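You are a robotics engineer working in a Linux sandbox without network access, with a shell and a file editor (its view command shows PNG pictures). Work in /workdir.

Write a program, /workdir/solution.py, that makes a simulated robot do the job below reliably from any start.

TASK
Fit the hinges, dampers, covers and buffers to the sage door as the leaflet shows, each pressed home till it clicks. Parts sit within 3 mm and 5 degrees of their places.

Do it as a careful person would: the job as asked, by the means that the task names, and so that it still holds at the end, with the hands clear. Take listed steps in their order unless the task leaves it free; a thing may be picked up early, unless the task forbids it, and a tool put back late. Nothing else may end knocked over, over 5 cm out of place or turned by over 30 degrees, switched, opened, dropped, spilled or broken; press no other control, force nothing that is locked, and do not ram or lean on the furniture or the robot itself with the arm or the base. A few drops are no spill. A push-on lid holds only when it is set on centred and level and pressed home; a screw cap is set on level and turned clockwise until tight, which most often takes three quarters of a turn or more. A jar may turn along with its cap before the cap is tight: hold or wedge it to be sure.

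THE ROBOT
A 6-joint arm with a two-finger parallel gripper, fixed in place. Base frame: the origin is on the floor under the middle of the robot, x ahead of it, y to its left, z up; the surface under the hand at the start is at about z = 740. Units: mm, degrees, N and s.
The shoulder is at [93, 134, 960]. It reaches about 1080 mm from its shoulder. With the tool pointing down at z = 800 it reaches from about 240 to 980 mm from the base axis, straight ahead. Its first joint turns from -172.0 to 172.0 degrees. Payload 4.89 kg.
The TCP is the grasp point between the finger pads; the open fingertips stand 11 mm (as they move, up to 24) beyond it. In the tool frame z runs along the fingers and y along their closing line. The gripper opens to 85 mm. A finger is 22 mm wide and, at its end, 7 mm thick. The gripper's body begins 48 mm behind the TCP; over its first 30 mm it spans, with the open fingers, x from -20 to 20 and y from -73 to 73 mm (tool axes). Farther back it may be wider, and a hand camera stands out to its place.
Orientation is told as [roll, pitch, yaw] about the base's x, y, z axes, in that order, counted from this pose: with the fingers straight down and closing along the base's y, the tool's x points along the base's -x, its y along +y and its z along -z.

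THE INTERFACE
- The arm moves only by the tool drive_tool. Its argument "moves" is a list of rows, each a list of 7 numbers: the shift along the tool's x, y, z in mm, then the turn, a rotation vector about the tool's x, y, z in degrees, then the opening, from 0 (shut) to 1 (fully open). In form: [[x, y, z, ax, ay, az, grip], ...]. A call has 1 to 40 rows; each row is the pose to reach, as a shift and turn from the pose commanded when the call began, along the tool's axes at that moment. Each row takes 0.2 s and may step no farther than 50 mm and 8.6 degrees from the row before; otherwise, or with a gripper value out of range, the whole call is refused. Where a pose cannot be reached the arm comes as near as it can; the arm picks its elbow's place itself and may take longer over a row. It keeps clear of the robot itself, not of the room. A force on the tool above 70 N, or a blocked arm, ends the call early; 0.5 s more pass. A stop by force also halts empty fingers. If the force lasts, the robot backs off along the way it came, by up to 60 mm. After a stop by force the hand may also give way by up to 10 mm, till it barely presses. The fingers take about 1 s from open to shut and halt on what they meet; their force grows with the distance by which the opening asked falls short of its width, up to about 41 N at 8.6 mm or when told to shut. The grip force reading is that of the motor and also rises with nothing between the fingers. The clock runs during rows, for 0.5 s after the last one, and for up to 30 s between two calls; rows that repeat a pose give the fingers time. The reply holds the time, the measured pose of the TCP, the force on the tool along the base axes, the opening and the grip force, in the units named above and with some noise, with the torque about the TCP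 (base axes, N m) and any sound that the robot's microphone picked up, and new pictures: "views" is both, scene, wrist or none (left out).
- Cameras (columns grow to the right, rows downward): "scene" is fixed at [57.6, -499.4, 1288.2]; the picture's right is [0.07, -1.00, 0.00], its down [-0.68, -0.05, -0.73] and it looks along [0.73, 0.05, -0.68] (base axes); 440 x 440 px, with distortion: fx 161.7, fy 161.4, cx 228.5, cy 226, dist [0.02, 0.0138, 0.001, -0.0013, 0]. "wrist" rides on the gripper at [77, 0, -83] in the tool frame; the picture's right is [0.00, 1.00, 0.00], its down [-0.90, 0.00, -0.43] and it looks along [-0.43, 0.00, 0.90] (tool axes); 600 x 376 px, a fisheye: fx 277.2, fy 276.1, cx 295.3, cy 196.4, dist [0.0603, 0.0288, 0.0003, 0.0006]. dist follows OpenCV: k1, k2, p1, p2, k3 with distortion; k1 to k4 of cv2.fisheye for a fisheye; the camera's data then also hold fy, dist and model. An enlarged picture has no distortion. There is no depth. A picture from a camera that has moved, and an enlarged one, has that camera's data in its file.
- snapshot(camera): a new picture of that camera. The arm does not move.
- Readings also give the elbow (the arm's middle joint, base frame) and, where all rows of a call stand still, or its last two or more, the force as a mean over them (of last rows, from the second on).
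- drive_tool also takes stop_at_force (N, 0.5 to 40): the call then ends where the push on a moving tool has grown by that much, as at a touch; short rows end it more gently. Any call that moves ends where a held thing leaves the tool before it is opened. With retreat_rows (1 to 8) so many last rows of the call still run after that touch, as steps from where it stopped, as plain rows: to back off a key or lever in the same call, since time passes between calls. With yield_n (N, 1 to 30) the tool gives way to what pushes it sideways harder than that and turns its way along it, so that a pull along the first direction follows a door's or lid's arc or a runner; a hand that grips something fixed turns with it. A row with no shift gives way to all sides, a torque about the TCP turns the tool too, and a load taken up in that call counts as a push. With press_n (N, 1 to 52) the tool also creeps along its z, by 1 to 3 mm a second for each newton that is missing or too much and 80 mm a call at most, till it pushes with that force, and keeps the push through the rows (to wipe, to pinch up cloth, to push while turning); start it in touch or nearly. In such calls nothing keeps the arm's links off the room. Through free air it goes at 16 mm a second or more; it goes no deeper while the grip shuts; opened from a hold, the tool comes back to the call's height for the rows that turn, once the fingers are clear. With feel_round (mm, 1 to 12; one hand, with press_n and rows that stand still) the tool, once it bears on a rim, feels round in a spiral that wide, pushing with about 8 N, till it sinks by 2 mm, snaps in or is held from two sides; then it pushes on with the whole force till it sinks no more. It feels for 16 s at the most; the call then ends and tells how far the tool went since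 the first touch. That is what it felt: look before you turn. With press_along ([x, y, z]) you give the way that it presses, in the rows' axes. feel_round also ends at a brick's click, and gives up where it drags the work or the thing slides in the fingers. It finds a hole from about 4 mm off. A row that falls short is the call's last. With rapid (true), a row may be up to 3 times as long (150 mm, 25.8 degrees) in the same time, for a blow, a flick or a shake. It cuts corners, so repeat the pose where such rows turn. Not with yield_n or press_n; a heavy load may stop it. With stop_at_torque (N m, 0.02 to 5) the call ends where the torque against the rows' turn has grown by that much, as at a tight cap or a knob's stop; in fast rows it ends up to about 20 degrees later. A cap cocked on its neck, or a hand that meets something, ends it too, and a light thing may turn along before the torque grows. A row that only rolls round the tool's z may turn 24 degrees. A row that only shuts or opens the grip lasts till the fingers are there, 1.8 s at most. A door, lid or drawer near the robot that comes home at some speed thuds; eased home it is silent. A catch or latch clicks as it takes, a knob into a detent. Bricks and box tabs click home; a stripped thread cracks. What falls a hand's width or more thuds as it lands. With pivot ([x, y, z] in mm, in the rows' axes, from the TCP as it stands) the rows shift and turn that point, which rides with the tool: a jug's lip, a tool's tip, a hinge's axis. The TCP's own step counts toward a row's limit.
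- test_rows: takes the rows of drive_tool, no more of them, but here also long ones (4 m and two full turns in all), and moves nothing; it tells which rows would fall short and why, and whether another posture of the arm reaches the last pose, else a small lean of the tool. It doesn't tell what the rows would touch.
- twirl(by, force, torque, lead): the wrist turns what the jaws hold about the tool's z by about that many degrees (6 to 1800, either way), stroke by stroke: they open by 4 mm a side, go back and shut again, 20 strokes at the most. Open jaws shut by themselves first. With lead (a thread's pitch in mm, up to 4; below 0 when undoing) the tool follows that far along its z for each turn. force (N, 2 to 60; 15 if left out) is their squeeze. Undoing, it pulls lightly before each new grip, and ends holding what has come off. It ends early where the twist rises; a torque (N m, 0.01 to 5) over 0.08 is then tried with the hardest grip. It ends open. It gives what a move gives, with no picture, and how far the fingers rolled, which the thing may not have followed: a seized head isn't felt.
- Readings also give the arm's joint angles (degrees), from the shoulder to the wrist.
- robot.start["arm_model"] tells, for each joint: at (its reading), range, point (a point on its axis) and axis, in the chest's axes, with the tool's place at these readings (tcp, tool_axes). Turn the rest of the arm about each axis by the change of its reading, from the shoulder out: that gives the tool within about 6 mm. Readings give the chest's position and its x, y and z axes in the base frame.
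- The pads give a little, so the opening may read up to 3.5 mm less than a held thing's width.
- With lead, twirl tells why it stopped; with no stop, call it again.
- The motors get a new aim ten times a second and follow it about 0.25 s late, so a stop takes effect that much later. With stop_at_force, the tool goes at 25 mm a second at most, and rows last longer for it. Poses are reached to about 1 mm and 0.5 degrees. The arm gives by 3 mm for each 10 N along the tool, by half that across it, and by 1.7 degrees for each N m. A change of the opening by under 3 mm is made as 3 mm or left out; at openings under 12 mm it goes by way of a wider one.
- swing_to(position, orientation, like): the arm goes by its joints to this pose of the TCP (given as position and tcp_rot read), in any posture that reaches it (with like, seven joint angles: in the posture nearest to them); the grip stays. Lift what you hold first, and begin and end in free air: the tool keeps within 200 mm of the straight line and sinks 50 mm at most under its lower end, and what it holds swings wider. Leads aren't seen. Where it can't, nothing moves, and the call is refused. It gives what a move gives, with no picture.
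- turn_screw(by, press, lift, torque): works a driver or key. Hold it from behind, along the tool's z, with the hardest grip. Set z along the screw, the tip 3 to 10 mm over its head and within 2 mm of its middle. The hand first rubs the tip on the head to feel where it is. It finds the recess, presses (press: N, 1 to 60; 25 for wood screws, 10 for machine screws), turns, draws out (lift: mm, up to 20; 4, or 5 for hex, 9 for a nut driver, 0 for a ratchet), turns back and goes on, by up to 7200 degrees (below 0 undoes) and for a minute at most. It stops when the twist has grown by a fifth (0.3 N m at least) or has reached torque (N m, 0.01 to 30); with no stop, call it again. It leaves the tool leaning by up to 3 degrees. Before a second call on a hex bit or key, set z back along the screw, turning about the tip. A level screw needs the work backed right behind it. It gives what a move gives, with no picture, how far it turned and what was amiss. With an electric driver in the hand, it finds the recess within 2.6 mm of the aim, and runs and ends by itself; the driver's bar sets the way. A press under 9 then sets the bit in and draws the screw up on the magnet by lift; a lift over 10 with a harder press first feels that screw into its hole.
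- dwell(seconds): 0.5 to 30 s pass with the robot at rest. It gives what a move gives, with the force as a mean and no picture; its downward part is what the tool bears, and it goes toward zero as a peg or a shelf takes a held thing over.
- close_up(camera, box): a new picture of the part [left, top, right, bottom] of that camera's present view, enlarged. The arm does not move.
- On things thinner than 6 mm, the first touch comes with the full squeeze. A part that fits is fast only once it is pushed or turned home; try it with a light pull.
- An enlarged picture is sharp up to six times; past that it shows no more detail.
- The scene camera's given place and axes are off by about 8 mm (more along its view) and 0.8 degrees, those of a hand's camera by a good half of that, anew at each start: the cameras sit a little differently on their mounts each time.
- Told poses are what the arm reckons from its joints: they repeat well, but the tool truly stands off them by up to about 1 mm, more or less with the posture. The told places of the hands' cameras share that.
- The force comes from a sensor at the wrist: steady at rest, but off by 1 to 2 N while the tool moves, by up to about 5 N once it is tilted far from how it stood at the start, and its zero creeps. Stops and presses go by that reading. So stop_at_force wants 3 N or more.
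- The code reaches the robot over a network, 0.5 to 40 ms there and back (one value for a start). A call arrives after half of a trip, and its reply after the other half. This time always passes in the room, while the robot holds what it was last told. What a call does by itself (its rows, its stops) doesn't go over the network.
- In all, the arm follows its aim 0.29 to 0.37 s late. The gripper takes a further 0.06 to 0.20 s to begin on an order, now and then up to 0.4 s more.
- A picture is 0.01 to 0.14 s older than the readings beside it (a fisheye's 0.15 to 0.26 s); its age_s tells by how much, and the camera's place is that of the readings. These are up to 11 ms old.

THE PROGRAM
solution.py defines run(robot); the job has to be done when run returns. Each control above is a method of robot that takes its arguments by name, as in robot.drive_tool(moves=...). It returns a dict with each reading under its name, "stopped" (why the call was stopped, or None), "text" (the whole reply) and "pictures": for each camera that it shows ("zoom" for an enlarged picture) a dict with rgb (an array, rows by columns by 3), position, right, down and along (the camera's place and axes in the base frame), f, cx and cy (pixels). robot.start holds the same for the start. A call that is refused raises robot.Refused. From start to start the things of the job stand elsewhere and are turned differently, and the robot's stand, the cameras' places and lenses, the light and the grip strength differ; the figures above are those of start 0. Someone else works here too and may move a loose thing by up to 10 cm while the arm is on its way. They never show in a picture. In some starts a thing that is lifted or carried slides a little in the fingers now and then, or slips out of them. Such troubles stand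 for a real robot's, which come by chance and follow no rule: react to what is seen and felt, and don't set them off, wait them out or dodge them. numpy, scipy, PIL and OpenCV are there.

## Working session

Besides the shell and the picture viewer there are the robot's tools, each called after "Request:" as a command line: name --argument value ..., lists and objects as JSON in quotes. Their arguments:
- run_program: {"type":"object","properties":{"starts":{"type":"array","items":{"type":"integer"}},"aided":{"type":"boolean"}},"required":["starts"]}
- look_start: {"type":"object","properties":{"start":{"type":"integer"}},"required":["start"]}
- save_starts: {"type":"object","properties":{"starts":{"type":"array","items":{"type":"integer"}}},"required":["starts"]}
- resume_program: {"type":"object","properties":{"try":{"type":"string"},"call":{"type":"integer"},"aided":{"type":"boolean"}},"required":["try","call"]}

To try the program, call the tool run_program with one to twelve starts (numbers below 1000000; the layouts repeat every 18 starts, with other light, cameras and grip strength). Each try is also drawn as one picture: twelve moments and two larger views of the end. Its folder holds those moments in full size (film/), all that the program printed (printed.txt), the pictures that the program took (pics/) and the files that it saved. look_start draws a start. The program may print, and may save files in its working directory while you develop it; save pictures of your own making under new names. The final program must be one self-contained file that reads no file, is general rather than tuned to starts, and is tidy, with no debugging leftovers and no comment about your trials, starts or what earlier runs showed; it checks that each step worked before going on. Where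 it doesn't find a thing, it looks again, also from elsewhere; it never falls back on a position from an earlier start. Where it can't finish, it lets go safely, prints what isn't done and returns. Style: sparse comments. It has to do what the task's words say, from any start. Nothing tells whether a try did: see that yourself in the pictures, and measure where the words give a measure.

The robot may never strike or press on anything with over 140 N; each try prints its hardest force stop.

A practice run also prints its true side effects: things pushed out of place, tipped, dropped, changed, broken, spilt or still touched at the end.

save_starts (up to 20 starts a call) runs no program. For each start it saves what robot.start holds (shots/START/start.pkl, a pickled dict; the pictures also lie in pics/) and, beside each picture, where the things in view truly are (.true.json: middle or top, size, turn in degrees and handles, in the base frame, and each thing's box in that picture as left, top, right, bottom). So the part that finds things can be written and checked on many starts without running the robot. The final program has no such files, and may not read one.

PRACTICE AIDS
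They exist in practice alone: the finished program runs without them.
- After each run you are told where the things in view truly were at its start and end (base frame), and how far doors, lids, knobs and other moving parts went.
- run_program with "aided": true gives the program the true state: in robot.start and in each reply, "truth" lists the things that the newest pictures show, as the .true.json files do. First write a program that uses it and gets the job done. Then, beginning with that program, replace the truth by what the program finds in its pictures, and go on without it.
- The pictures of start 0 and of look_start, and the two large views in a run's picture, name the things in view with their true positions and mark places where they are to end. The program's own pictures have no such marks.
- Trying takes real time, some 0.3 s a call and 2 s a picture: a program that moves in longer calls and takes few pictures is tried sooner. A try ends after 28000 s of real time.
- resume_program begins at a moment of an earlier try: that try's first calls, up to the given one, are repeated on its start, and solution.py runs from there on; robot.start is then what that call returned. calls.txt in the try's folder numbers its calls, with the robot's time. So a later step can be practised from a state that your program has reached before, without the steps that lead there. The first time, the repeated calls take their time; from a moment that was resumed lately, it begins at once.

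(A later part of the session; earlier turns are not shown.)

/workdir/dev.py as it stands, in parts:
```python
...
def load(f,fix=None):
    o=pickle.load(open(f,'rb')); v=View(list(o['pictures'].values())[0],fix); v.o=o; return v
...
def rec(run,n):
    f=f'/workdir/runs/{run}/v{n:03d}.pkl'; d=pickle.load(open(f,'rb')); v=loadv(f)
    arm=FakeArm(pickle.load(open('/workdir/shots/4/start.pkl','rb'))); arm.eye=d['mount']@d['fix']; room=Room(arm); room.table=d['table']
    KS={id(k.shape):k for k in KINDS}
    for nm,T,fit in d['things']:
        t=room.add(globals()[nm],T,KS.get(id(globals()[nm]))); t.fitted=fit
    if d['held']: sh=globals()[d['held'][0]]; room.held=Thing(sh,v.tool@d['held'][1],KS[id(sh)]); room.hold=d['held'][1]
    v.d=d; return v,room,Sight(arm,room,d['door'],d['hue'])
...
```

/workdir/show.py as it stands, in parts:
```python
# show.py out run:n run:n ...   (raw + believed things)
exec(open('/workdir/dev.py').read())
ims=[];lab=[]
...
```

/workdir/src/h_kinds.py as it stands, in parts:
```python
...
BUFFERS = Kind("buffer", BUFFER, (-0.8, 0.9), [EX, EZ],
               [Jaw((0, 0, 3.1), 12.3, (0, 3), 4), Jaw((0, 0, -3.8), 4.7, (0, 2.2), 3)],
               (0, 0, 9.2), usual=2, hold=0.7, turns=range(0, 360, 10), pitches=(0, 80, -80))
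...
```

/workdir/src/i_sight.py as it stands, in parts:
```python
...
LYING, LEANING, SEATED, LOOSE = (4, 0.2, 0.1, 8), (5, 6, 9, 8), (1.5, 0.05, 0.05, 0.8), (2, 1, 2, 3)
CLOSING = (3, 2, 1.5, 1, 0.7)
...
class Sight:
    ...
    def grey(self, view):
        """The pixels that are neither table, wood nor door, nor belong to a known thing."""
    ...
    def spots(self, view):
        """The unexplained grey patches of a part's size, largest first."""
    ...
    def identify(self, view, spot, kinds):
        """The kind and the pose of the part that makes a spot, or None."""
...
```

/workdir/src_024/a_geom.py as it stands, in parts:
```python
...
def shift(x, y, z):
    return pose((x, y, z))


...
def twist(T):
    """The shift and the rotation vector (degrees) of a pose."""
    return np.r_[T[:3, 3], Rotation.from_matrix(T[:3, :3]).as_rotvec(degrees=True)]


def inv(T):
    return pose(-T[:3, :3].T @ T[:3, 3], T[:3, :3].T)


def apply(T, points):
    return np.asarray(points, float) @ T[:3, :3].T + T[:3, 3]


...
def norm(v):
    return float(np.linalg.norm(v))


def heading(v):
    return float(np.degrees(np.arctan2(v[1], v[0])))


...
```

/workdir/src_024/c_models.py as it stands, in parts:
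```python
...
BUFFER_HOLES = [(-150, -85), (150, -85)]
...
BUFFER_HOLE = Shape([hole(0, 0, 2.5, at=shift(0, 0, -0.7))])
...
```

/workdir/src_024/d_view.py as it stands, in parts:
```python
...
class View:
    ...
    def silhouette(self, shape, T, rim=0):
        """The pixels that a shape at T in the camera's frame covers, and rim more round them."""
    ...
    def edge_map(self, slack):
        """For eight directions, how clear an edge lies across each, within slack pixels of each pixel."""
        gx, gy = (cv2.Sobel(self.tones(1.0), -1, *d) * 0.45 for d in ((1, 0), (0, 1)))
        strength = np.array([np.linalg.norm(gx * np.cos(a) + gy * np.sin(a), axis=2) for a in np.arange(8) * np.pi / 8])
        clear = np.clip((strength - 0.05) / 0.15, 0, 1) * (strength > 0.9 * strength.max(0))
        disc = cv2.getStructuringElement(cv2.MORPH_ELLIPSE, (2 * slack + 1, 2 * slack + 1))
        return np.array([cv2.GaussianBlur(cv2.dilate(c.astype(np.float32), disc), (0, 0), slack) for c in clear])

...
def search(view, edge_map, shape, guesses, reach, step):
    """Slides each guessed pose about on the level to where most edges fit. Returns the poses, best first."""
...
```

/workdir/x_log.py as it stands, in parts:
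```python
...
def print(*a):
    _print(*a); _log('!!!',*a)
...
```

View /workdir/view/out.png

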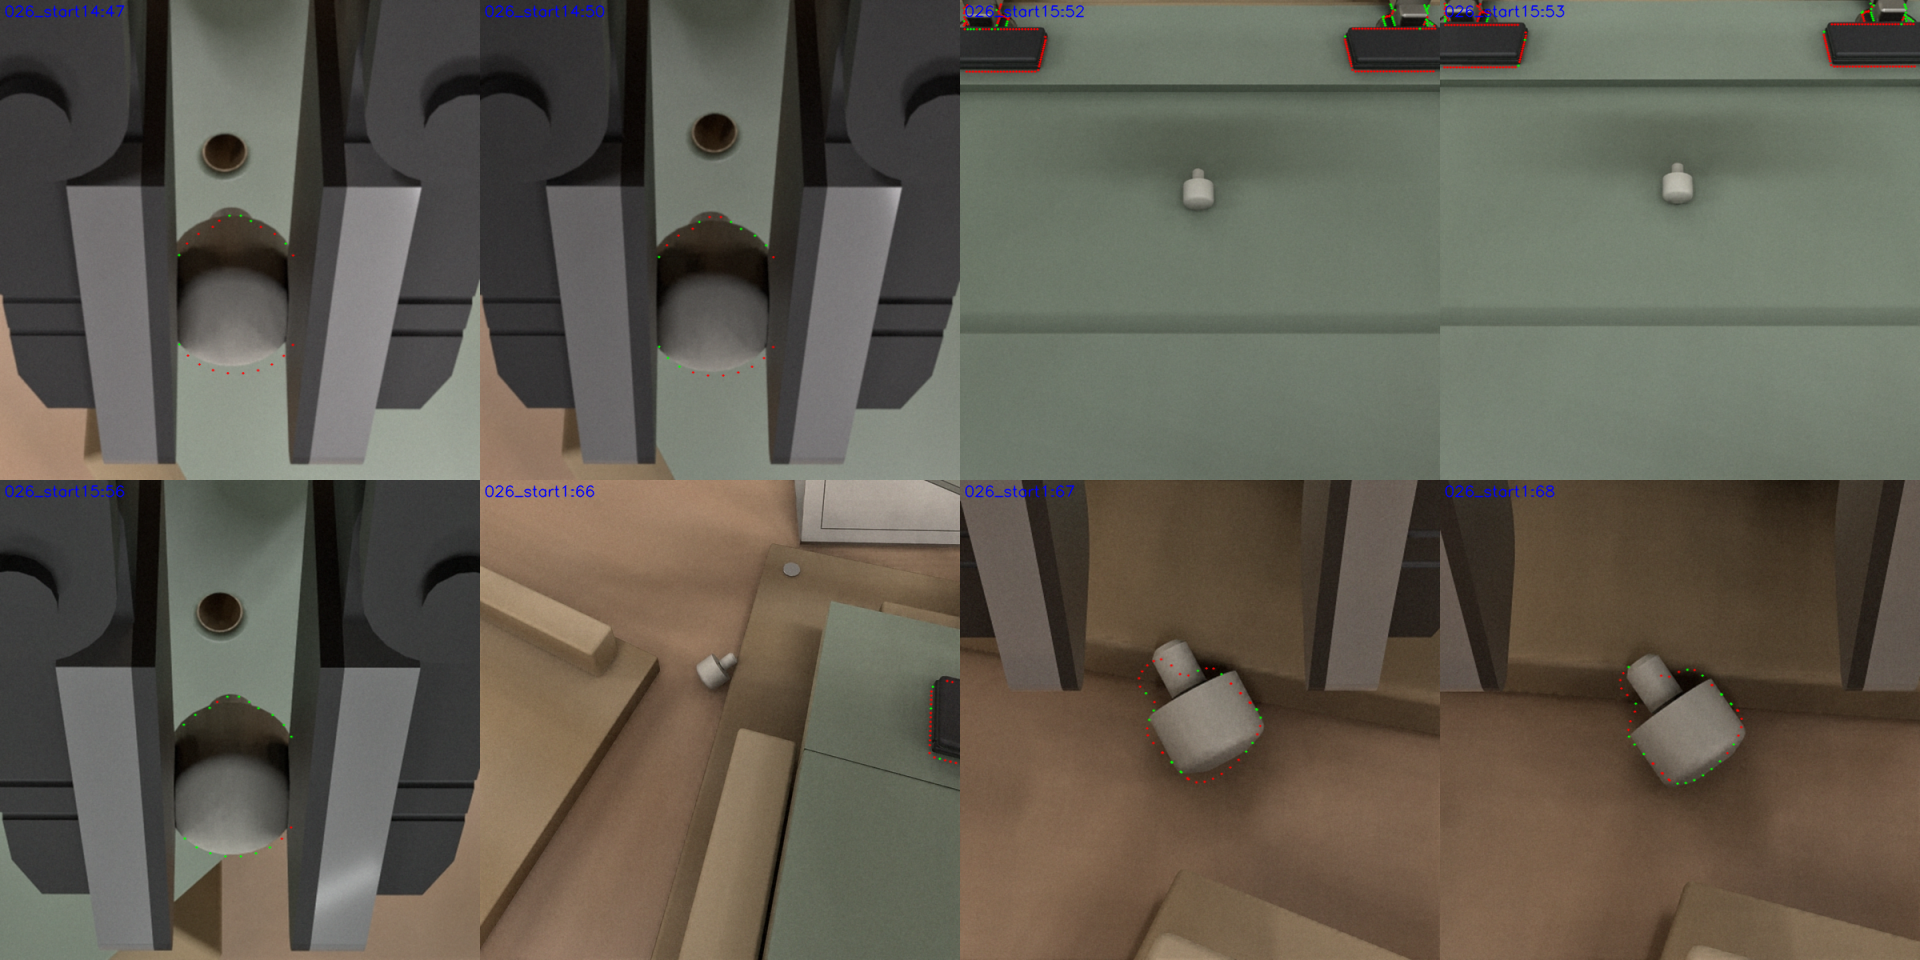

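```bash
cd /workdir && export OMP_NUM_THREADS=1; cat > /tmp/i4.py <<'E'
exec(open('/workdir/dev.py').read())
import re
for run in sorted(glob.glob('runs/02[46]_start*')):
    txt=open(run+('/log.txt' if '026' in run else '/printed.txt')).read().split('\n')
    for f in sorted(glob.glob(run+'/v*.pkl')):
        d=pickle.load(open(f,'rb'))
        if d['held'] and d['held'][0]=='BUFFER':
            n=int(f[-7:-4]); v,room,S=rec(run[5:],n); door=d['door']; side=int(apply(inv(door),v.tool[:3,3])[0]>0)
            M=door@shift(*BUFFER_HOLES[side],0)
            T0,s0=S.fit([v],BUFFER_HOLE,M,SEATED,CLOSING)
            g=search(v,v.edge_map(3),BUFFER_HOLE,[M],6,0.5)[0]; T,s=S.fit([v],BUFFER_HOLE,g,SEATED,(1,0.7,0.7))
            ax=(inv(door)[:3,:3]@v.tool[:3,2])[:2]; ax/=norm(ax); B=np.array([ax,[-ax[1],ax[0]]])
            p=[l for l in txt if f'v{n}]' in l and 'push' in l and ('push 16' in l or 'push 23' in l)]
            e=B@np.array(re.search(r'push \d+ \[(.*?)\]',p[0]).group(1).split(),float)[:2] if p else None
            print(run[5:],n,side,'old',(B@twist(inv(M)@T0)[:2]).round(1),round(s0,2),'new',(B@twist(inv(M)@T)[:2]).round(1),round(s,2),'ended',e if e is None else e.round(1),'ax',round(heading(np.r_[ax,0])))
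v,room,S=rec('026_start15',52); door=v.d['door']; sp=S.spots(v)[0]
old=S.fit
def fit(views,shape,guess,spread,reaches,without=()):
    T,s=old(views,shape,guess,spread,reaches,without)
    m=S.grey(v)[0]>0; c=v.silhouette(shape,inv(v.pose)@T)
    print(spread,round(s,2),'filled',round(m[c].mean(),2),'cov',round(c[sp.patch].mean(),3),apply(inv(door)@T,shape.middle).round(1),(inv(door)@T)[:3,2].round(2),(inv(door)@guess)[:3,2].round(2))
    return T,s
S.fit=fit; S.identify(v,sp,[BUFFERS])
E
python /tmp/i4.py
```

```text
024_start0 58 0 old [ 1.7 -0.2] 0.83 new [ 2.  -0.3] 1.0 ended [ 0.4 -0.7] ax -20
024_start0 63 1 old [-2.1 -0.4] 1.0 new [-2.2 -0.4] 1.0 ended [2.1 1.1] ax -170
024_start1 61 0 old [1.1 0.8] 1.0 new [1.3 0.8] 1.0 ended [-0.5 -0.2] ax -40
024_start1 67 1 old [0.6 0. ] 1.0 new [0.8 0. ] 1.0 ended [-0.8  0.5] ax -140
024_start10 51 0 old [0.2 0.7] 1.0 new [0.3 0.9] 1.0 ended [-0.4 -0.2] ax -40
024_start10 54 1 old [ 0.9 -0.3] 1.0 new [ 1.1 -0.3] 1.0 ended [-0.2  0.4] ax -150
024_start11 52 0 old [1.2 0.2] 1.0 new [1.3 0.2] 1.0 ended [-0.6 -0.4] ax -10
024_start11 55 1 old [ 0.8 -0.5] 1.0 new [ 0.9 -0.6] 1.0 ended [1.4 0.5] ax -140
024_start12 73 0 old [1.8 0.6] 1.0 new [2.  0.6] 1.0 ended [-0.7 -0. ] ax -10
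024_start12 76 1 old [-0.1 -0.6] 1.0 new [-0.1 -0.7] 1.0 ended [-0.7  0.2] ax -150
024_start2 53 0 old [ 0.7 -0.2] 1.0 new [ 0.9 -0.2] 1.0 ended [-0.9 -0.1] ax -20
024_start2 56 1 old [ 2.6 -0.6] 0.83 new [ 2.9 -0.6] 1.0 ended [0.6 0.6] ax -140
024_start3 48 0 old [0.7 0.8] 1.0 new [0.9 0.9] 1.0 ended [-0.5 -0.1] ax -10
024_start3 51 1 old [ 0.6 -0.4] 1.0 new [ 0.7 -0.5] 1.0 ended [-0.2 -0. ] ax -140
024_start4 50 0 old [1.  0.3] 0.88 new [1.3 0.4] 1.0 ended [-0.1 -0.9] ax -20
024_start4 53 1 old [ 0.7 -0.5] 0.96 new [ 1.  -0.7] 1.0 ended [-0.   0.3] ax -140
024_start5 66 0 old [2.3 0.3] 0.92 new [2.6 0.2] 1.0 ended [-0.6  0.3] ax 0
024_start5 69 1 old [ 0.2 -0.8] 1.0 new [ 0.2 -0.9] 1.0 ended [0.3 0.2] ax -150
024_start6 57 0 old [1.3 1.4] 1.0 new [1.5 1.5] 1.0 ended [ 0.5 -1.1] ax -40
024_start6 60 1 old [0.8 0.8] 1.0 new [0.9 0.9] 1.0 ended [-0.9  0.1] ax -140
024_start8 60 0 old [ 0.4 -0.6] 1.0 new [ 0.6 -0.7] 1.0 ended [-0.2 -0.1] ax 0
024_start8 65 1 old [0.9 0. ] 1.0 new [1.  0.1] 1.0 ended [-0.3 -0.2] ax -150
024_start9 53 0 old [1.  0.5] 1.0 new [1.2 0.5] 1.0 ended [-0.5 -0.4] ax -20
024_start9 58 1 old [ 0.8 -0.2] 1.0 new [ 1.  -0.3] 1.0 ended [-0.6 -0.2] ax -140
026_start1 64 0 old [1.3 0.5] 1.0 new [1.6 0.6] 1.0 ended [ 0.1 -0.1] ax -40
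026_start1 72 1 old [ 0.1 -0.1] 1.0 new [ 0.2 -0. ] 1.0 ended [-0.3  0.5] ax -140
026_start12 54 0 old [1.2 0.4] 1.0 new [1.4 0.4] 1.0 ended [-0.2  0.1] ax -10
026_start12 57 1 old [ 0.1 -0.9] 1.0 new [ 0.1 -1. ] 1.0 ended [0.8 0.9] ax -150
026_start14 47 0 old [0.6 0.1] 0.18 new [3.4 0.1] 1.0 ended None ax -20
026_start14 50 0 old [1.3 0.8] 1.0 new [1.6 0.9] 1.0 ended [-0.7 -2.3] ax -20
026_start14 53 1 old [1.5 0.7] 1.0 new [1.8 0.8] 1.0 ended [-0.8 -0. ] ax -140
026_start15 49 0 old [0.9 0.6] 1.0 new [1.  0.7] 1.0 ended [-0.8 -0.1] ax -40
026_start15 56 1 old [ 0.4 -0.1] 1.0 new [ 0.5 -0.1] 1.0 ended [0.1 0.1] ax -140
026_start16 47 0 old [0.8 0.1] 1.0 new [1.1 0. ] 1.0 ended [-0.5 -0.3] ax 0
026_start16 50 1 old [0.9 0.1] 1.0 new [1.2 0.1] 1.0 ended [-0.5  0.1] ax -140
026_start17 49 0 old [ 1.8 -0.1] 1.0 new [ 2.  -0.1] 1.0 ended [-1.7 -1. ] ax -40
026_start17 54 1 old [ 2.1 -0.6] 1.0 new [ 2.3 -0.7] 1.0 ended [-1.2  0.3] ax -140
026_start5 51 0 old [1.5 0.2] 1.0 new [1.8 0.2] 1.0 ended [-0.9  1.1] ax 0
026_start5 54 1 old [ 1.3 -0.7] 1.0 new [ 1.6 -0.8] 1.0 ended [-0.4 -0.3] ax -150
026_start8 53 0 old [0.4 0.2] 1.0 new [0.6 0.2] 1.0 ended [-0.2  0.2] ax 0
026_start8 58 1 old [1.1 0.6] 1.0 new [1.3 0.7] 1.0 ended [-0.4 -0.1] ax -150
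(4, 0.2, 0.1, 8) 0.78 filled 0.78 cov 1.0 [1.2 0.4 0.2] [-0. -1.  0.] [ 0. -1.  0.]
(4, 0.2, 0.1, 8) 0.8 filled 0.79 cov 1.0 [1.2 0.5 0.2] [-0.02 -1.   -0.  ] [-0.17 -0.98  0.  ]
(4, 0.2, 0.1, 8) 0.78 filled 0.79 cov 1.0 [1.2 0.4 0.2] [ 0.02 -1.    0.  ] [ 0.17 -0.98  0.  ]
(4, 0.2, 0.1, 8) 0.89 filled 0.79 cov 0.919 [ 1.2 -2.   2. ] [ 0.  0. -1.] [ 0.  0. -1.]
(4, 0.2, 0.1, 8) 0.89 filled 0.79 cov 0.919 [ 1.2 -2.   2. ] [ 0.  0. -1.] [ 0.  0. -1.]
(4, 0.2, 0.1, 8) 0.89 filled 0.79 cov 0.919 [ 1.2 -2.   2. ] [ 0.  0. -1.] [ 0.  0. -1.]
```

```bash
cd /workdir; ls; wc -l src/*.py; cat mk.sh
```

```text
base.py
base2.py
dev.py
fitprim.py
fix4.npy
kin.py
mk.sh
mont.py
pics
runs
sheet.py
shots
show.py
solution.py
src
src_024
start0
t1.py
t2.out
t2.py
t3.py
t4.py
t5.py
t6.py
view
x1.py
x2.py
x3.py
x4.py
x5.py
x6.py
x_dev.py
x_k.py
x_log.py
x_survey.py
   71 src/a_geom.py
  108 src/b_shape.py
   53 src/c_models.py
  172 src/d_view.py
  186 src/e_arm.py
  161 src/f_room.py
  106 src/g_door.py
   60 src/h_kinds.py
  130 src/i_sight.py
  112 src/j_plan.py
  120 src/k_scout.py
  231 src/l_hand.py
  100 src/m_job.py
 1610 total
#!/bin/bash
cat /workdir/src/*.py "$@" > /workdir/solution.py
```

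```bash
cd /workdir; cat src/a_geom.py src/b_shape.py src/c_models.py src/d_view.py
```

```text
from collections import namedtuple
from functools import lru_cache
from itertools import product

import cv2
import numpy as np
from scipy.spatial.transform import Rotation

EX, EY, EZ = np.eye(3)


# ---------------------------------------------------------------- frames

def pose(p=(0, 0, 0), R=None):
    T = np.eye(4)
    T[:3, 3] = p
    if R is not None:
        T[:3, :3] = R
    return T


def shift(x, y, z):
    return pose((x, y, z))


def spin(vector):
    return cv2.Rodrigues(np.radians(np.asarray(vector, float)))[0]


def turn(axis, degrees):
    return pose(R=spin(axis * degrees))


def nudge(x):
    return pose(x[:3], spin(x[3:6]))


def twist(T):
    """The shift and the rotation vector (degrees) of a pose."""
    return np.r_[T[:3, 3], Rotation.from_matrix(T[:3, :3]).as_rotvec(degrees=True)]


def inv(T):
    return pose(-T[:3, :3].T @ T[:3, 3], T[:3, :3].T)


def apply(T, points):
    return np.asarray(points, float) @ T[:3, :3].T + T[:3, 3]


def unit(v):
    v = np.asarray(v, float)
    return v / (np.linalg.norm(v, axis=-1, keepdims=True) + 1e-12)


def norm(v):
    return float(np.linalg.norm(v))


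def heading(v):
    return float(np.degrees(np.arctan2(v[1], v[0])))


def flat(x, y, z, yaw):
    return shift(x, y, z) @ turn(EZ, yaw)


def angle(a, b):
    return float(np.degrees(np.arccos(np.clip(unit(a) @ unit(b), -1, 1))))


# ---------------------------------------------------------------- shapes

class Prism:
    """A convex prism with rounded edges, and sample points along those edges.

    tone is -1 for a body darker than what lies round it, 1 for a lighter one, 0 if unknown.
    """

    def __init__(self, outline, z0, z1, r=0.0, at=None, tone=0, weight=1.0, crease=0.0, gap=1.5):
        at = np.eye(4) if at is None else at
        a = np.asarray(outline, float)
        b = np.roll(a, -1, 0)
        along = np.c_[unit(b - a), np.zeros(len(a))]
        out = np.cross(along, EZ)
        self.solid = z1 - z0 > 0.3
        z0, z1 = z0 + r, z1 - r
        rows = []
        for i in range(len(a)):
            n = max(1, round(norm(b[i] - a[i]) / gap))
            for s in (np.arange(n) + 0.5) / n:
                xy = a[i] + s * (b[i] - a[i])
                if self.solid:
                    rows.append([*xy, z1, *along[i], *out[i], *EZ, crease])
                    rows.append([*xy, z0, *along[i], *out[i], *-EZ, crease])
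                else:
                    rows.append([*xy, z1, *along[i], *(0.01 * out[i] - EZ), *EZ, 0])
            n = int((z1 - z0) / gap)
            sharp = out[i] @ out[i - 1] < 0.5
            for s in (np.arange(n) + 0.5) / max(n, 1):
                rows.append([*a[i], z0 + s * (z1 - z0), *EZ, *out[i], *out[i - 1], crease * sharp])
        rows = np.array(rows)
        R = at[:3, :3]
        self.table = np.c_[apply(at, rows[:, :3]), rows[:, 3:6] @ R.T, rows[:, 6:9] @ R.T, rows[:, 9:12] @ R.T,
                           rows[:, 12], np.tile([r, tone, weight], (len(rows), 1))]
        self.normals = np.vstack([out, EZ, -EZ]) @ R.T
        self.offsets = np.r_[(out[:, :2] * a).sum(1), z1, -z0] + r + self.normals @ at[:3, 3]
        self.corners = apply(at, np.vstack([np.c_[a + r * unit(out + np.roll(out, 1, 0))[:, :2], np.full(len(a), z)]
                                            for z in (z0 - r, z1 + r)]))

    def span(self, eye, points, grow):
        """Where the rays from eye through points enter and leave, as shares of their length."""
        rate = (points - eye) @ self.normals.T
        room = self.offsets + grow - self.normals @ eye
        with np.errstate(divide="ignore", invalid="ignore"):
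            t = room / rate
        return np.where(rate < 0, t, -np.inf).max(1), np.where(rate >= 0, t, np.inf).min(1)


def box(x0, x1, y0, y1, z0, z1, r=0.0, **kw):
    return Prism([(x0 + r, y0 + r), (x1 - r, y0 + r), (x1 - r, y1 - r), (x0 + r, y1 - r)], z0, z1, r, **kw)


def cylinder(x, y, radius, z0, z1, r=0.0, sides=28, **kw):
    a = np.arange(sides) * 2 * np.pi / sides
    radius = (radius - r) / np.cos(np.pi / sides)
    return Prism(np.c_[x + radius * np.cos(a), y + radius * np.sin(a)], z0, z1, r, **kw)


def plate(x0, x1, y0, y1, z0, z1, corner, r=0.0, **kw):
    outline = []
    for k, (x, y) in enumerate([(x1 - corner, y1 - corner), (x0 + corner, y1 - corner),
                                (x0 + corner, y0 + corner), (x1 - corner, y0 + corner)]):
        a = np.radians(90 * k + np.linspace(0, 90, 5))
        outline += list(np.c_[x + (corner - r) * np.cos(a), y + (corner - r) * np.sin(a)])
    return Prism(outline, z0, z1, r, **kw)


class Shape:
    """A body made of prisms. Of a plain one, only the outer silhouette shows in a picture.

    It is taken to hide what lies behind it and within halo of its outline.
    """

    def __init__(self, prisms, plain=False, halo=0.4):
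        self.prisms, self.plain, self.halo = prisms, plain, halo
        self.table = np.vstack([p.table for p in prisms])
        self.owner = np.concatenate([np.full(len(p.table), i) for i, p in enumerate(prisms)])
        self.corners = np.vstack([p.corners for p in prisms])
        self.middle = (self.corners.min(0) + self.corners.max(0)) / 2

    def hides(self, eye, points):
        hidden = np.zeros(len(points), bool)
        for prism in self.prisms:
            near, far = prism.span(eye, points, self.halo)
            hidden |= (near < far) & (near < 1) & (far > 0)
        return hidden

    def edges(self, eye):
        """The edge points in sight from eye, with their outward directions, tones and weights."""
        t = self.table
        ray = unit(t[:, :3] - eye)
        front1, front2 = (ray * t[:, 6:9]).sum(1) < 0, (ray * t[:, 9:12]).sum(1) < 0
        rim = front1 != front2
        keep = (rim | (front1 & front2 & (t[:, 12] > 0))) & (t[:, 15] > 0)
        t, ray, rim, owner = t[keep], ray[keep], rim[keep], self.owner[keep]
        both = unit(t[:, 6:9] + t[:, 9:12])
        side = unit(np.cross(t[:, 3:6], ray))
        side *= np.where(rim, np.sign((side * both).sum(1)), np.sign((side * t[:, 6:9]).sum(1)))[:, None]
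        points = t[:, :3] + t[:, 13:14] * np.where(rim[:, None], side, both)
        keep = np.ones(len(t), bool)
        for i, prism in enumerate(self.prisms):
            if prism.solid:
                near, far = prism.span(eye, points, -0.05)
                keep &= ~((near < far) & ((near < 1) | self.plain) & (owner != i))
        weight = t[:, 15] * np.where(rim, 1, t[:, 12])
        return points[keep], t[keep, 3:6], side[keep], t[keep, 14], weight[keep]


# ---------------------------------------------------------------- the things of the job
# The door's frame: its top face's middle, y toward the hinge edge. A part's frame is parallel to
# that once the part is fitted.

TABLE = 740.0
DOOR_HEIGHT = 46.0
BORES = [(-110, 87.5), (110, 87.5)]
BUFFER_HOLES = [(-150, -85), (150, -85)]


def hole(x, y, radius, **kw):
    return cylinder(x, y, radius, -0.01, 0, sides=48 if radius > 10 else 24, tone=-1, **kw)


BORE = Shape([hole(0, 0, 17.5), hole(-22.5, -9.5, 4), hole(22.5, -9.5, 4)])
BUFFER_HOLE = Shape([hole(0, 0, 2.5, at=shift(0, 0, -0.7))])
DOOR_HOLES = Shape([hole(x + dx, y + dy, r) for x, y in BORES for dx, dy, r in ((0, 0, 17.5), (-22.5, -9.5, 4), (22.5, -9.5, 4))]
                   + [hole(x, y, 2.5, at=shift(0, 0, -0.7)) for x, y in BUFFER_HOLES])
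DOOR = Shape(DOOR_HOLES.prisms + [box(-180, 180, -110, 110, -0.01, 0, gap=4, weight=0.5)])
SLAB = Shape([box(-180, 180, -110, 110, -19, 0, gap=99)])
JIG = Shape([box(*sides, -DOOR_HEIGHT, top, gap=99) for *sides, top in (
    (-180, 180, -110, -55, 0), (-180, 180, 55, 110, 0), (-180, -125, -110, 110, 0), (125, 180, -110, 110, 0),
    (-201, 201, -61, 61, -6), (-101, 101, -130, 0, -6), (-152, 152, 0, 122, -6), (-210, 210, -134, 166, -37),
    (-118, -102, 121, 163, 8), (102, 118, 121, 163, 8))], halo=-0.8)
SCREWS = Shape([cylinder(x, y, 6, -37, -36, sides=10) for x in (-197, 197) for y in (-120, 152)])
REST = Shape([box(-95, 95, -70, 70, 0, 12, 0.5, crease=1, gap=4), box(-80, 80, 50.5, 65, 12, 32, 0.5, crease=1, gap=4)],
             halo=-0.8)
LEAFLET = Shape([Prism([(-96.5, 0), (96.5, 0), (38, 265)], -210, 210, at=pose(R=np.c_[EY, EZ, EX]), gap=10)])

HINGE = Shape([plate(-31, 31, -21, -1, 0, 2, 5, 0.3),
               cylinder(0, 0, 17.2, -11.5, 0, 1.5, sides=36),
               box(-8.9, 8.9, 10.3, 78, 8, 22, 0.6),
               box(-6.4, 6.4, 2.2, 15, 0, 12.5, 1.2, weight=0.5),
               box(-11, 11, -1, 14, 0, 0.29, tone=-1),
               *[cylinder(x, -9.5, 3.9, 2, 3.5, 0.2, sides=16) for x in (-22.5, 22.5)],
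               *[cylinder(x, -9.5, 3.6, -10, 0, 0.8, sides=16) for x in (-22.5, 22.5)],
               *[cylinder(0, y, 3.4, 22, 22.1, sides=16, tone=-1, weight=2) for y in (30, 60)],
               *[box(-7.6, 7.6, y - 1, y + 1, 21, 24, 0.7, weight=0.3) for y in (12.3, 45.3, 76.3)]])
CUP_COVER = Shape([box(-33.8, 33.8, -11.3, 11.3, 0, 4.5, 2, tone=-1),
                   box(-33.8, 33.8, -11.3, -9.3, -3.5, 0, 0.7, tone=-1),
                   box(-33.8, -31.8, -9.3, 11.3, -3.5, 0, 0.7, tone=-1),
                   box(31.8, 33.8, -9.3, 11.3, -3.5, 0, 0.7, tone=-1)], plain=True)
DAMPER = Shape([box(-11.7, 11.7, -14.9, 14.9, 0, 13.2, 1.4),
                box(-11.7, -9.6, -14.8, 14.8, -7.8, 0, 0.5, tone=-1),
                box(9.6, 11.7, -14.8, 14.8, -7.8, 0, 0.5, tone=-1),
                cylinder(0, 7.55, 3, 14, 22.9, 0.4, sides=16, at=turn(EX, 90))], plain=True)
ARM_COVER = Shape([box(-11.6, 11.6, -13.85, 13.85, 0, 3.5, 1.6, tone=-1),
                   box(-11.35, -9.7, -13.8, 13.8, -8, 0, 0.5, tone=-1),
                   box(9.7, 11.35, -13.8, 13.8, -8, 0, 0.5, tone=-1)], plain=True)
BUFFER = Shape([cylinder(0, 0, 6.12, 1, 8.4, 0.9, sides=24), cylinder(0, 0, 6.12, 0, 7.5, 0.1, sides=24),
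                cylinder(0, 0, 3, 6.9, 9.15, 0.5, sides=16), cylinder(0, 0, 2.38, -6.8, 0, 0.8, sides=12)], plain=True)


# ---------------------------------------------------------------- pictures

class View:
    """A picture with its camera. fix is the camera's true pose as seen from its told one."""

    def __init__(self, picture, fix=None):
        axes = np.c_[picture["right"], picture["down"], picture["along"]]
        self.told = pose(picture["position"], Rotation.from_matrix(axes).as_matrix())
        self.pose = self.told if fix is None else self.told @ fix
        self.rgb = np.asarray(picture["rgb"])
        self.f = np.array([picture["f"], picture.get("fy", picture["f"])], float)
        self.centre = np.array([picture["cx"], picture["cy"]], float)
        self.fisheye = picture.get("model") == "fisheye"
        self.dist = np.asarray(picture.get("dist", np.zeros(5)), float)
        self.size = np.array(self.rgb.shape[1::-1])
        self.blurred = {}

    def pixels(self, q):
        """Points in the camera's frame, as pixels."""
        q = np.atleast_2d(q)
        k = self.dist
        if self.fisheye:
            r = np.hypot(q[:, 0], q[:, 1]) + 1e-9
            a = np.arctan2(r, q[:, 2])
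            xy = q[:, :2] * (a * (1 + k[0] * a ** 2 + k[1] * a ** 4 + k[2] * a ** 6 + k[3] * a ** 8) / r)[:, None]
        else:
            xy = q[:, :2] / np.maximum(q[:, 2:], 1e-3)
            if k.any():
                x, y = xy.T
                r2 = x * x + y * y
                xy = xy * (1 + k[0] * r2 + k[1] * r2 ** 2 + k[4] * r2 ** 3)[:, None] + np.c_[
                    2 * k[2] * x * y + k[3] * (r2 + 2 * x * x), k[2] * (r2 + 2 * y * y) + 2 * k[3] * x * y]
        return xy * self.f + self.centre

    def project(self, points):
        return self.pixels(apply(inv(self.pose), points))

    def rays(self, uv):
        """The ways from the camera through the pixels of an enlarged picture."""
        xy = (np.atleast_2d(uv) - self.centre) / self.f
        return unit(np.c_[xy, np.ones(len(xy))]) @ self.pose[:3, :3].T

    def onto(self, uv, z):
        rays = self.rays(uv)
        return self.pose[:3, 3] + rays * ((z - self.pose[2, 3]) / rays[:, 2:])

    def inside(self, uv, margin=0):
        return np.all((uv >= margin) & (uv <= self.size - 1 - margin), axis=-1)

    def tones(self, blur):
        """Lightness and two hues, on a scale that hardly depends on the light's strength."""
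        if blur not in self.blurred:
            r, g, b = np.log(cv2.GaussianBlur(self.rgb.astype(np.float32), (0, 0), blur) + 40).transpose(2, 0, 1)
            self.blurred[blur] = np.dstack([(r + g + b) / 3, 1.5 * (r - b), 3 * (g - (r + b) / 2)])
        return self.blurred[blur]

    def silhouette(self, shape, T, rim=0):
        """The pixels that a shape at T in the camera's frame covers, and rim more round them."""
        mask = np.zeros(self.size[::-1], np.uint8)
        for prism in shape.prisms:
            q = apply(T, prism.corners)
            if q[:, 2].max() > 0:
                cv2.fillConvexPoly(mask, cv2.convexHull(np.clip(self.pixels(q), -9e3, 9e3).round().astype(np.int32)), 1)
        return cv2.dilate(mask, np.ones((2 * rim + 1, 2 * rim + 1))) > 0

    def edge_map(self, slack):
        """For eight directions, how clear an edge lies across each, within slack pixels of each pixel."""
        gx, gy = (cv2.Sobel(self.tones(1.0), -1, *d) * 0.45 for d in ((1, 0), (0, 1)))
        strength = np.array([np.linalg.norm(gx * np.cos(a) + gy * np.sin(a), axis=2) for a in np.arange(8) * np.pi / 8])
        clear = np.clip((strength - 0.05) / 0.15, 0, 1) * (strength > 0.9 * strength.max(0))
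        disc = cv2.getStructuringElement(cv2.MORPH_ELLIPSE, (2 * slack + 1, 2 * slack + 1))
        return np.array([cv2.GaussianBlur(cv2.dilate(c.astype(np.float32), disc), (0, 0), slack) for c in clear])

    def plan(self, frame, x0, x1, y0, y1, step):
        """The picture laid out on the xy plane of a frame, and which of its cells are in view."""
        x, y = np.meshgrid(np.arange(x0, x1, step), np.arange(y0, y1, step))
        q = apply(inv(self.pose) @ frame, np.c_[x.ravel(), y.ravel(), np.zeros(x.size)])
        uv = self.pixels(q).astype(np.float32).reshape(*x.shape, 2)
        seen = self.inside(uv, 1) & (unit(q)[:, 2] > 0.45).reshape(x.shape)
        return cv2.remap(self.rgb, uv[..., 0], uv[..., 1], cv2.INTER_LINEAR), seen


def match_edges(view, shape, T, reach, screens=()):
    """Finds the picture's edges within reach (mm) of those of a shape at T in the camera's frame.

    screens are (shape, pose in the camera's frame) of what may stand in front of it.
    """
    points, along, side, tone, weight = shape.edges(inv(T)[:3, 3])
    q = apply(T, points)
    uv = view.pixels(q)
    keep = view.inside(uv, 4)
    for other, at in screens:
        back = inv(at)
        keep &= ~other.hides(back[:3, 3], apply(back, q))
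    if keep.sum() < 6:
        return None
    points, along, side, tone, weight, q, uv = (v[keep] for v in (points, along, side, tone, weight, q, uv))
    tangent = unit(view.pixels(q + 0.1 * along @ T[:3, :3].T) - uv)
    normal = np.c_[-tangent[:, 1], tangent[:, 0]]
    normal *= np.sign(((view.pixels(q + 0.1 * side @ T[:3, :3].T) - uv) * normal).sum(1))[:, None]
    scale = view.f[0] / np.median(q[:, 2])
    n = int(max(3, reach * scale))
    blur = 1.0 if n < 9 else 1.6
    steps = np.arange(-n - 2, n + 3)
    image = view.tones(blur)
    profile = 0
    for off in (-3, -1.5, 0, 1.5, 3):
        at = (uv[:, None] + steps[None, :, None] * normal[:, None] + off * tangent[:, None]).astype(np.float32)
        profile = profile + cv2.remap(image, at[..., 0], at[..., 1], cv2.INTER_LINEAR, borderMode=cv2.BORDER_REPLICATE) / 5
    slope = (profile[:, 2:] - profile[:, :-2]) * (0.8 + blur)
    strength = np.linalg.norm(slope, axis=2) * np.where(slope[..., 0] * tone[:, None] > 0, 0.15, 1)
    left, mid, right = strength[:, :-2], strength[:, 1:-1], strength[:, 2:]
    merit = np.sqrt(mid) * (mid >= left) * (mid >= right) * np.exp(-0.7 * (steps[2:-2] / n) ** 2)
    best = merit.argmax(1)
    rows = np.arange(len(best))
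    a, b, c = left[rows, best], mid[rows, best], right[rows, best]
    found = steps[2:-2][best] + np.clip((c - a) / (2 * (2 * b - a - c) + 1e-9), -0.5, 0.5)
    sure = np.clip((b - 0.04) / 0.12, 0, 1) * (merit[rows, best] > 0)
    return dict(points=points, normal=normal, goal=((uv + found[:, None] * normal) * normal).sum(1),
                weight=weight, sure=sure, scale=scale, uv=uv, found=found)


def align(jobs, place, spread, reaches):
    """Fits a model to the edges in some pictures.

    jobs are (view, shape, screens); place(x) gives each shape's pose in its camera's frame; spread
    is how far each of the numbers x may stray from zero. Returns x and the share of edges that fit.
    """
    spread = np.asarray(spread, float)
    x = np.zeros(len(spread))
    for reach in reaches:
        found = [match_edges(view, shape, T, reach, screens) for (view, shape, screens), T in zip(jobs, place(x))]
        used = [m for m in found if m]
        if not used:
            return x, 0.0
        weight = np.concatenate([m["weight"] for m in used])
        sure = np.concatenate([m["sure"] for m in used])

        def misses(x):
            return np.concatenate([((job[0].pixels(apply(T, m["points"])) * m["normal"]).sum(1) - m["goal"]) / m["scale"]
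                                   for job, T, m in zip(jobs, place(x), found) if m])

        miss = misses(x)
        slope = np.array([(misses(x + 1e-3 * e) - miss) / 1e-3 for e in np.eye(len(x))]).T
        step = np.zeros(len(x))
        for width in np.maximum(reach * np.array([0.7, 0.45, 0.3, 0.2]), 0.12):
            w = weight * sure / (1 + ((miss + slope @ step) / width) ** 2) ** 2 / (0.35 + 0.3 * reach) ** 2
            step = -np.linalg.solve(slope.T @ (slope * w[:, None]) + np.diag(spread ** -2),
                                    slope.T @ (w * miss) + x * spread ** -2)
        x = x + step
    near = np.concatenate([np.full(len(m["sure"]), max(0.35, 1.4 / m["scale"])) for m in used])
    return x, float((weight * sure * (np.abs(misses(x)) < near)).sum() / weight.sum())


def search(view, edge_map, shape, guesses, reach, step):
    """Slides each guessed pose about on the level to where most edges fit. Returns the poses, best first."""
    grid = np.arange(-reach, reach + step / 2, step)
    slides = np.array([(x, y, 0) for x in grid for y in grid if np.hypot(x, y) <= reach + step / 2])
    found = []
    for T in guesses:
        points, along, _, _, weight = shape.edges(apply(inv(T), view.pose[:3, 3]))
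        some = slice(None, None, max(1, len(points) // 70))
        points, along, weight = apply(T, points[some]), along[some] @ T[:3, :3].T, weight[some]
        du, dv = (view.project(points + 0.1 * along) - view.project(points)).T
        across = np.round(np.arctan2(du, -dv) / (np.pi / 8)).astype(int) % 8
        uv = view.project((points + slides[:, None]).reshape(-1, 3)).reshape(len(slides), -1, 2)
        u, v = np.clip(uv, 0, view.size - 1).round().astype(int).transpose(2, 0, 1)
        score = (edge_map[across, v, u] * view.inside(uv)) @ weight / weight.sum()
        found.append((score.max(), shift(*slides[score.argmax()]) @ T))
    return [T for _, T in sorted(found, key=lambda f: -f[0])]
```

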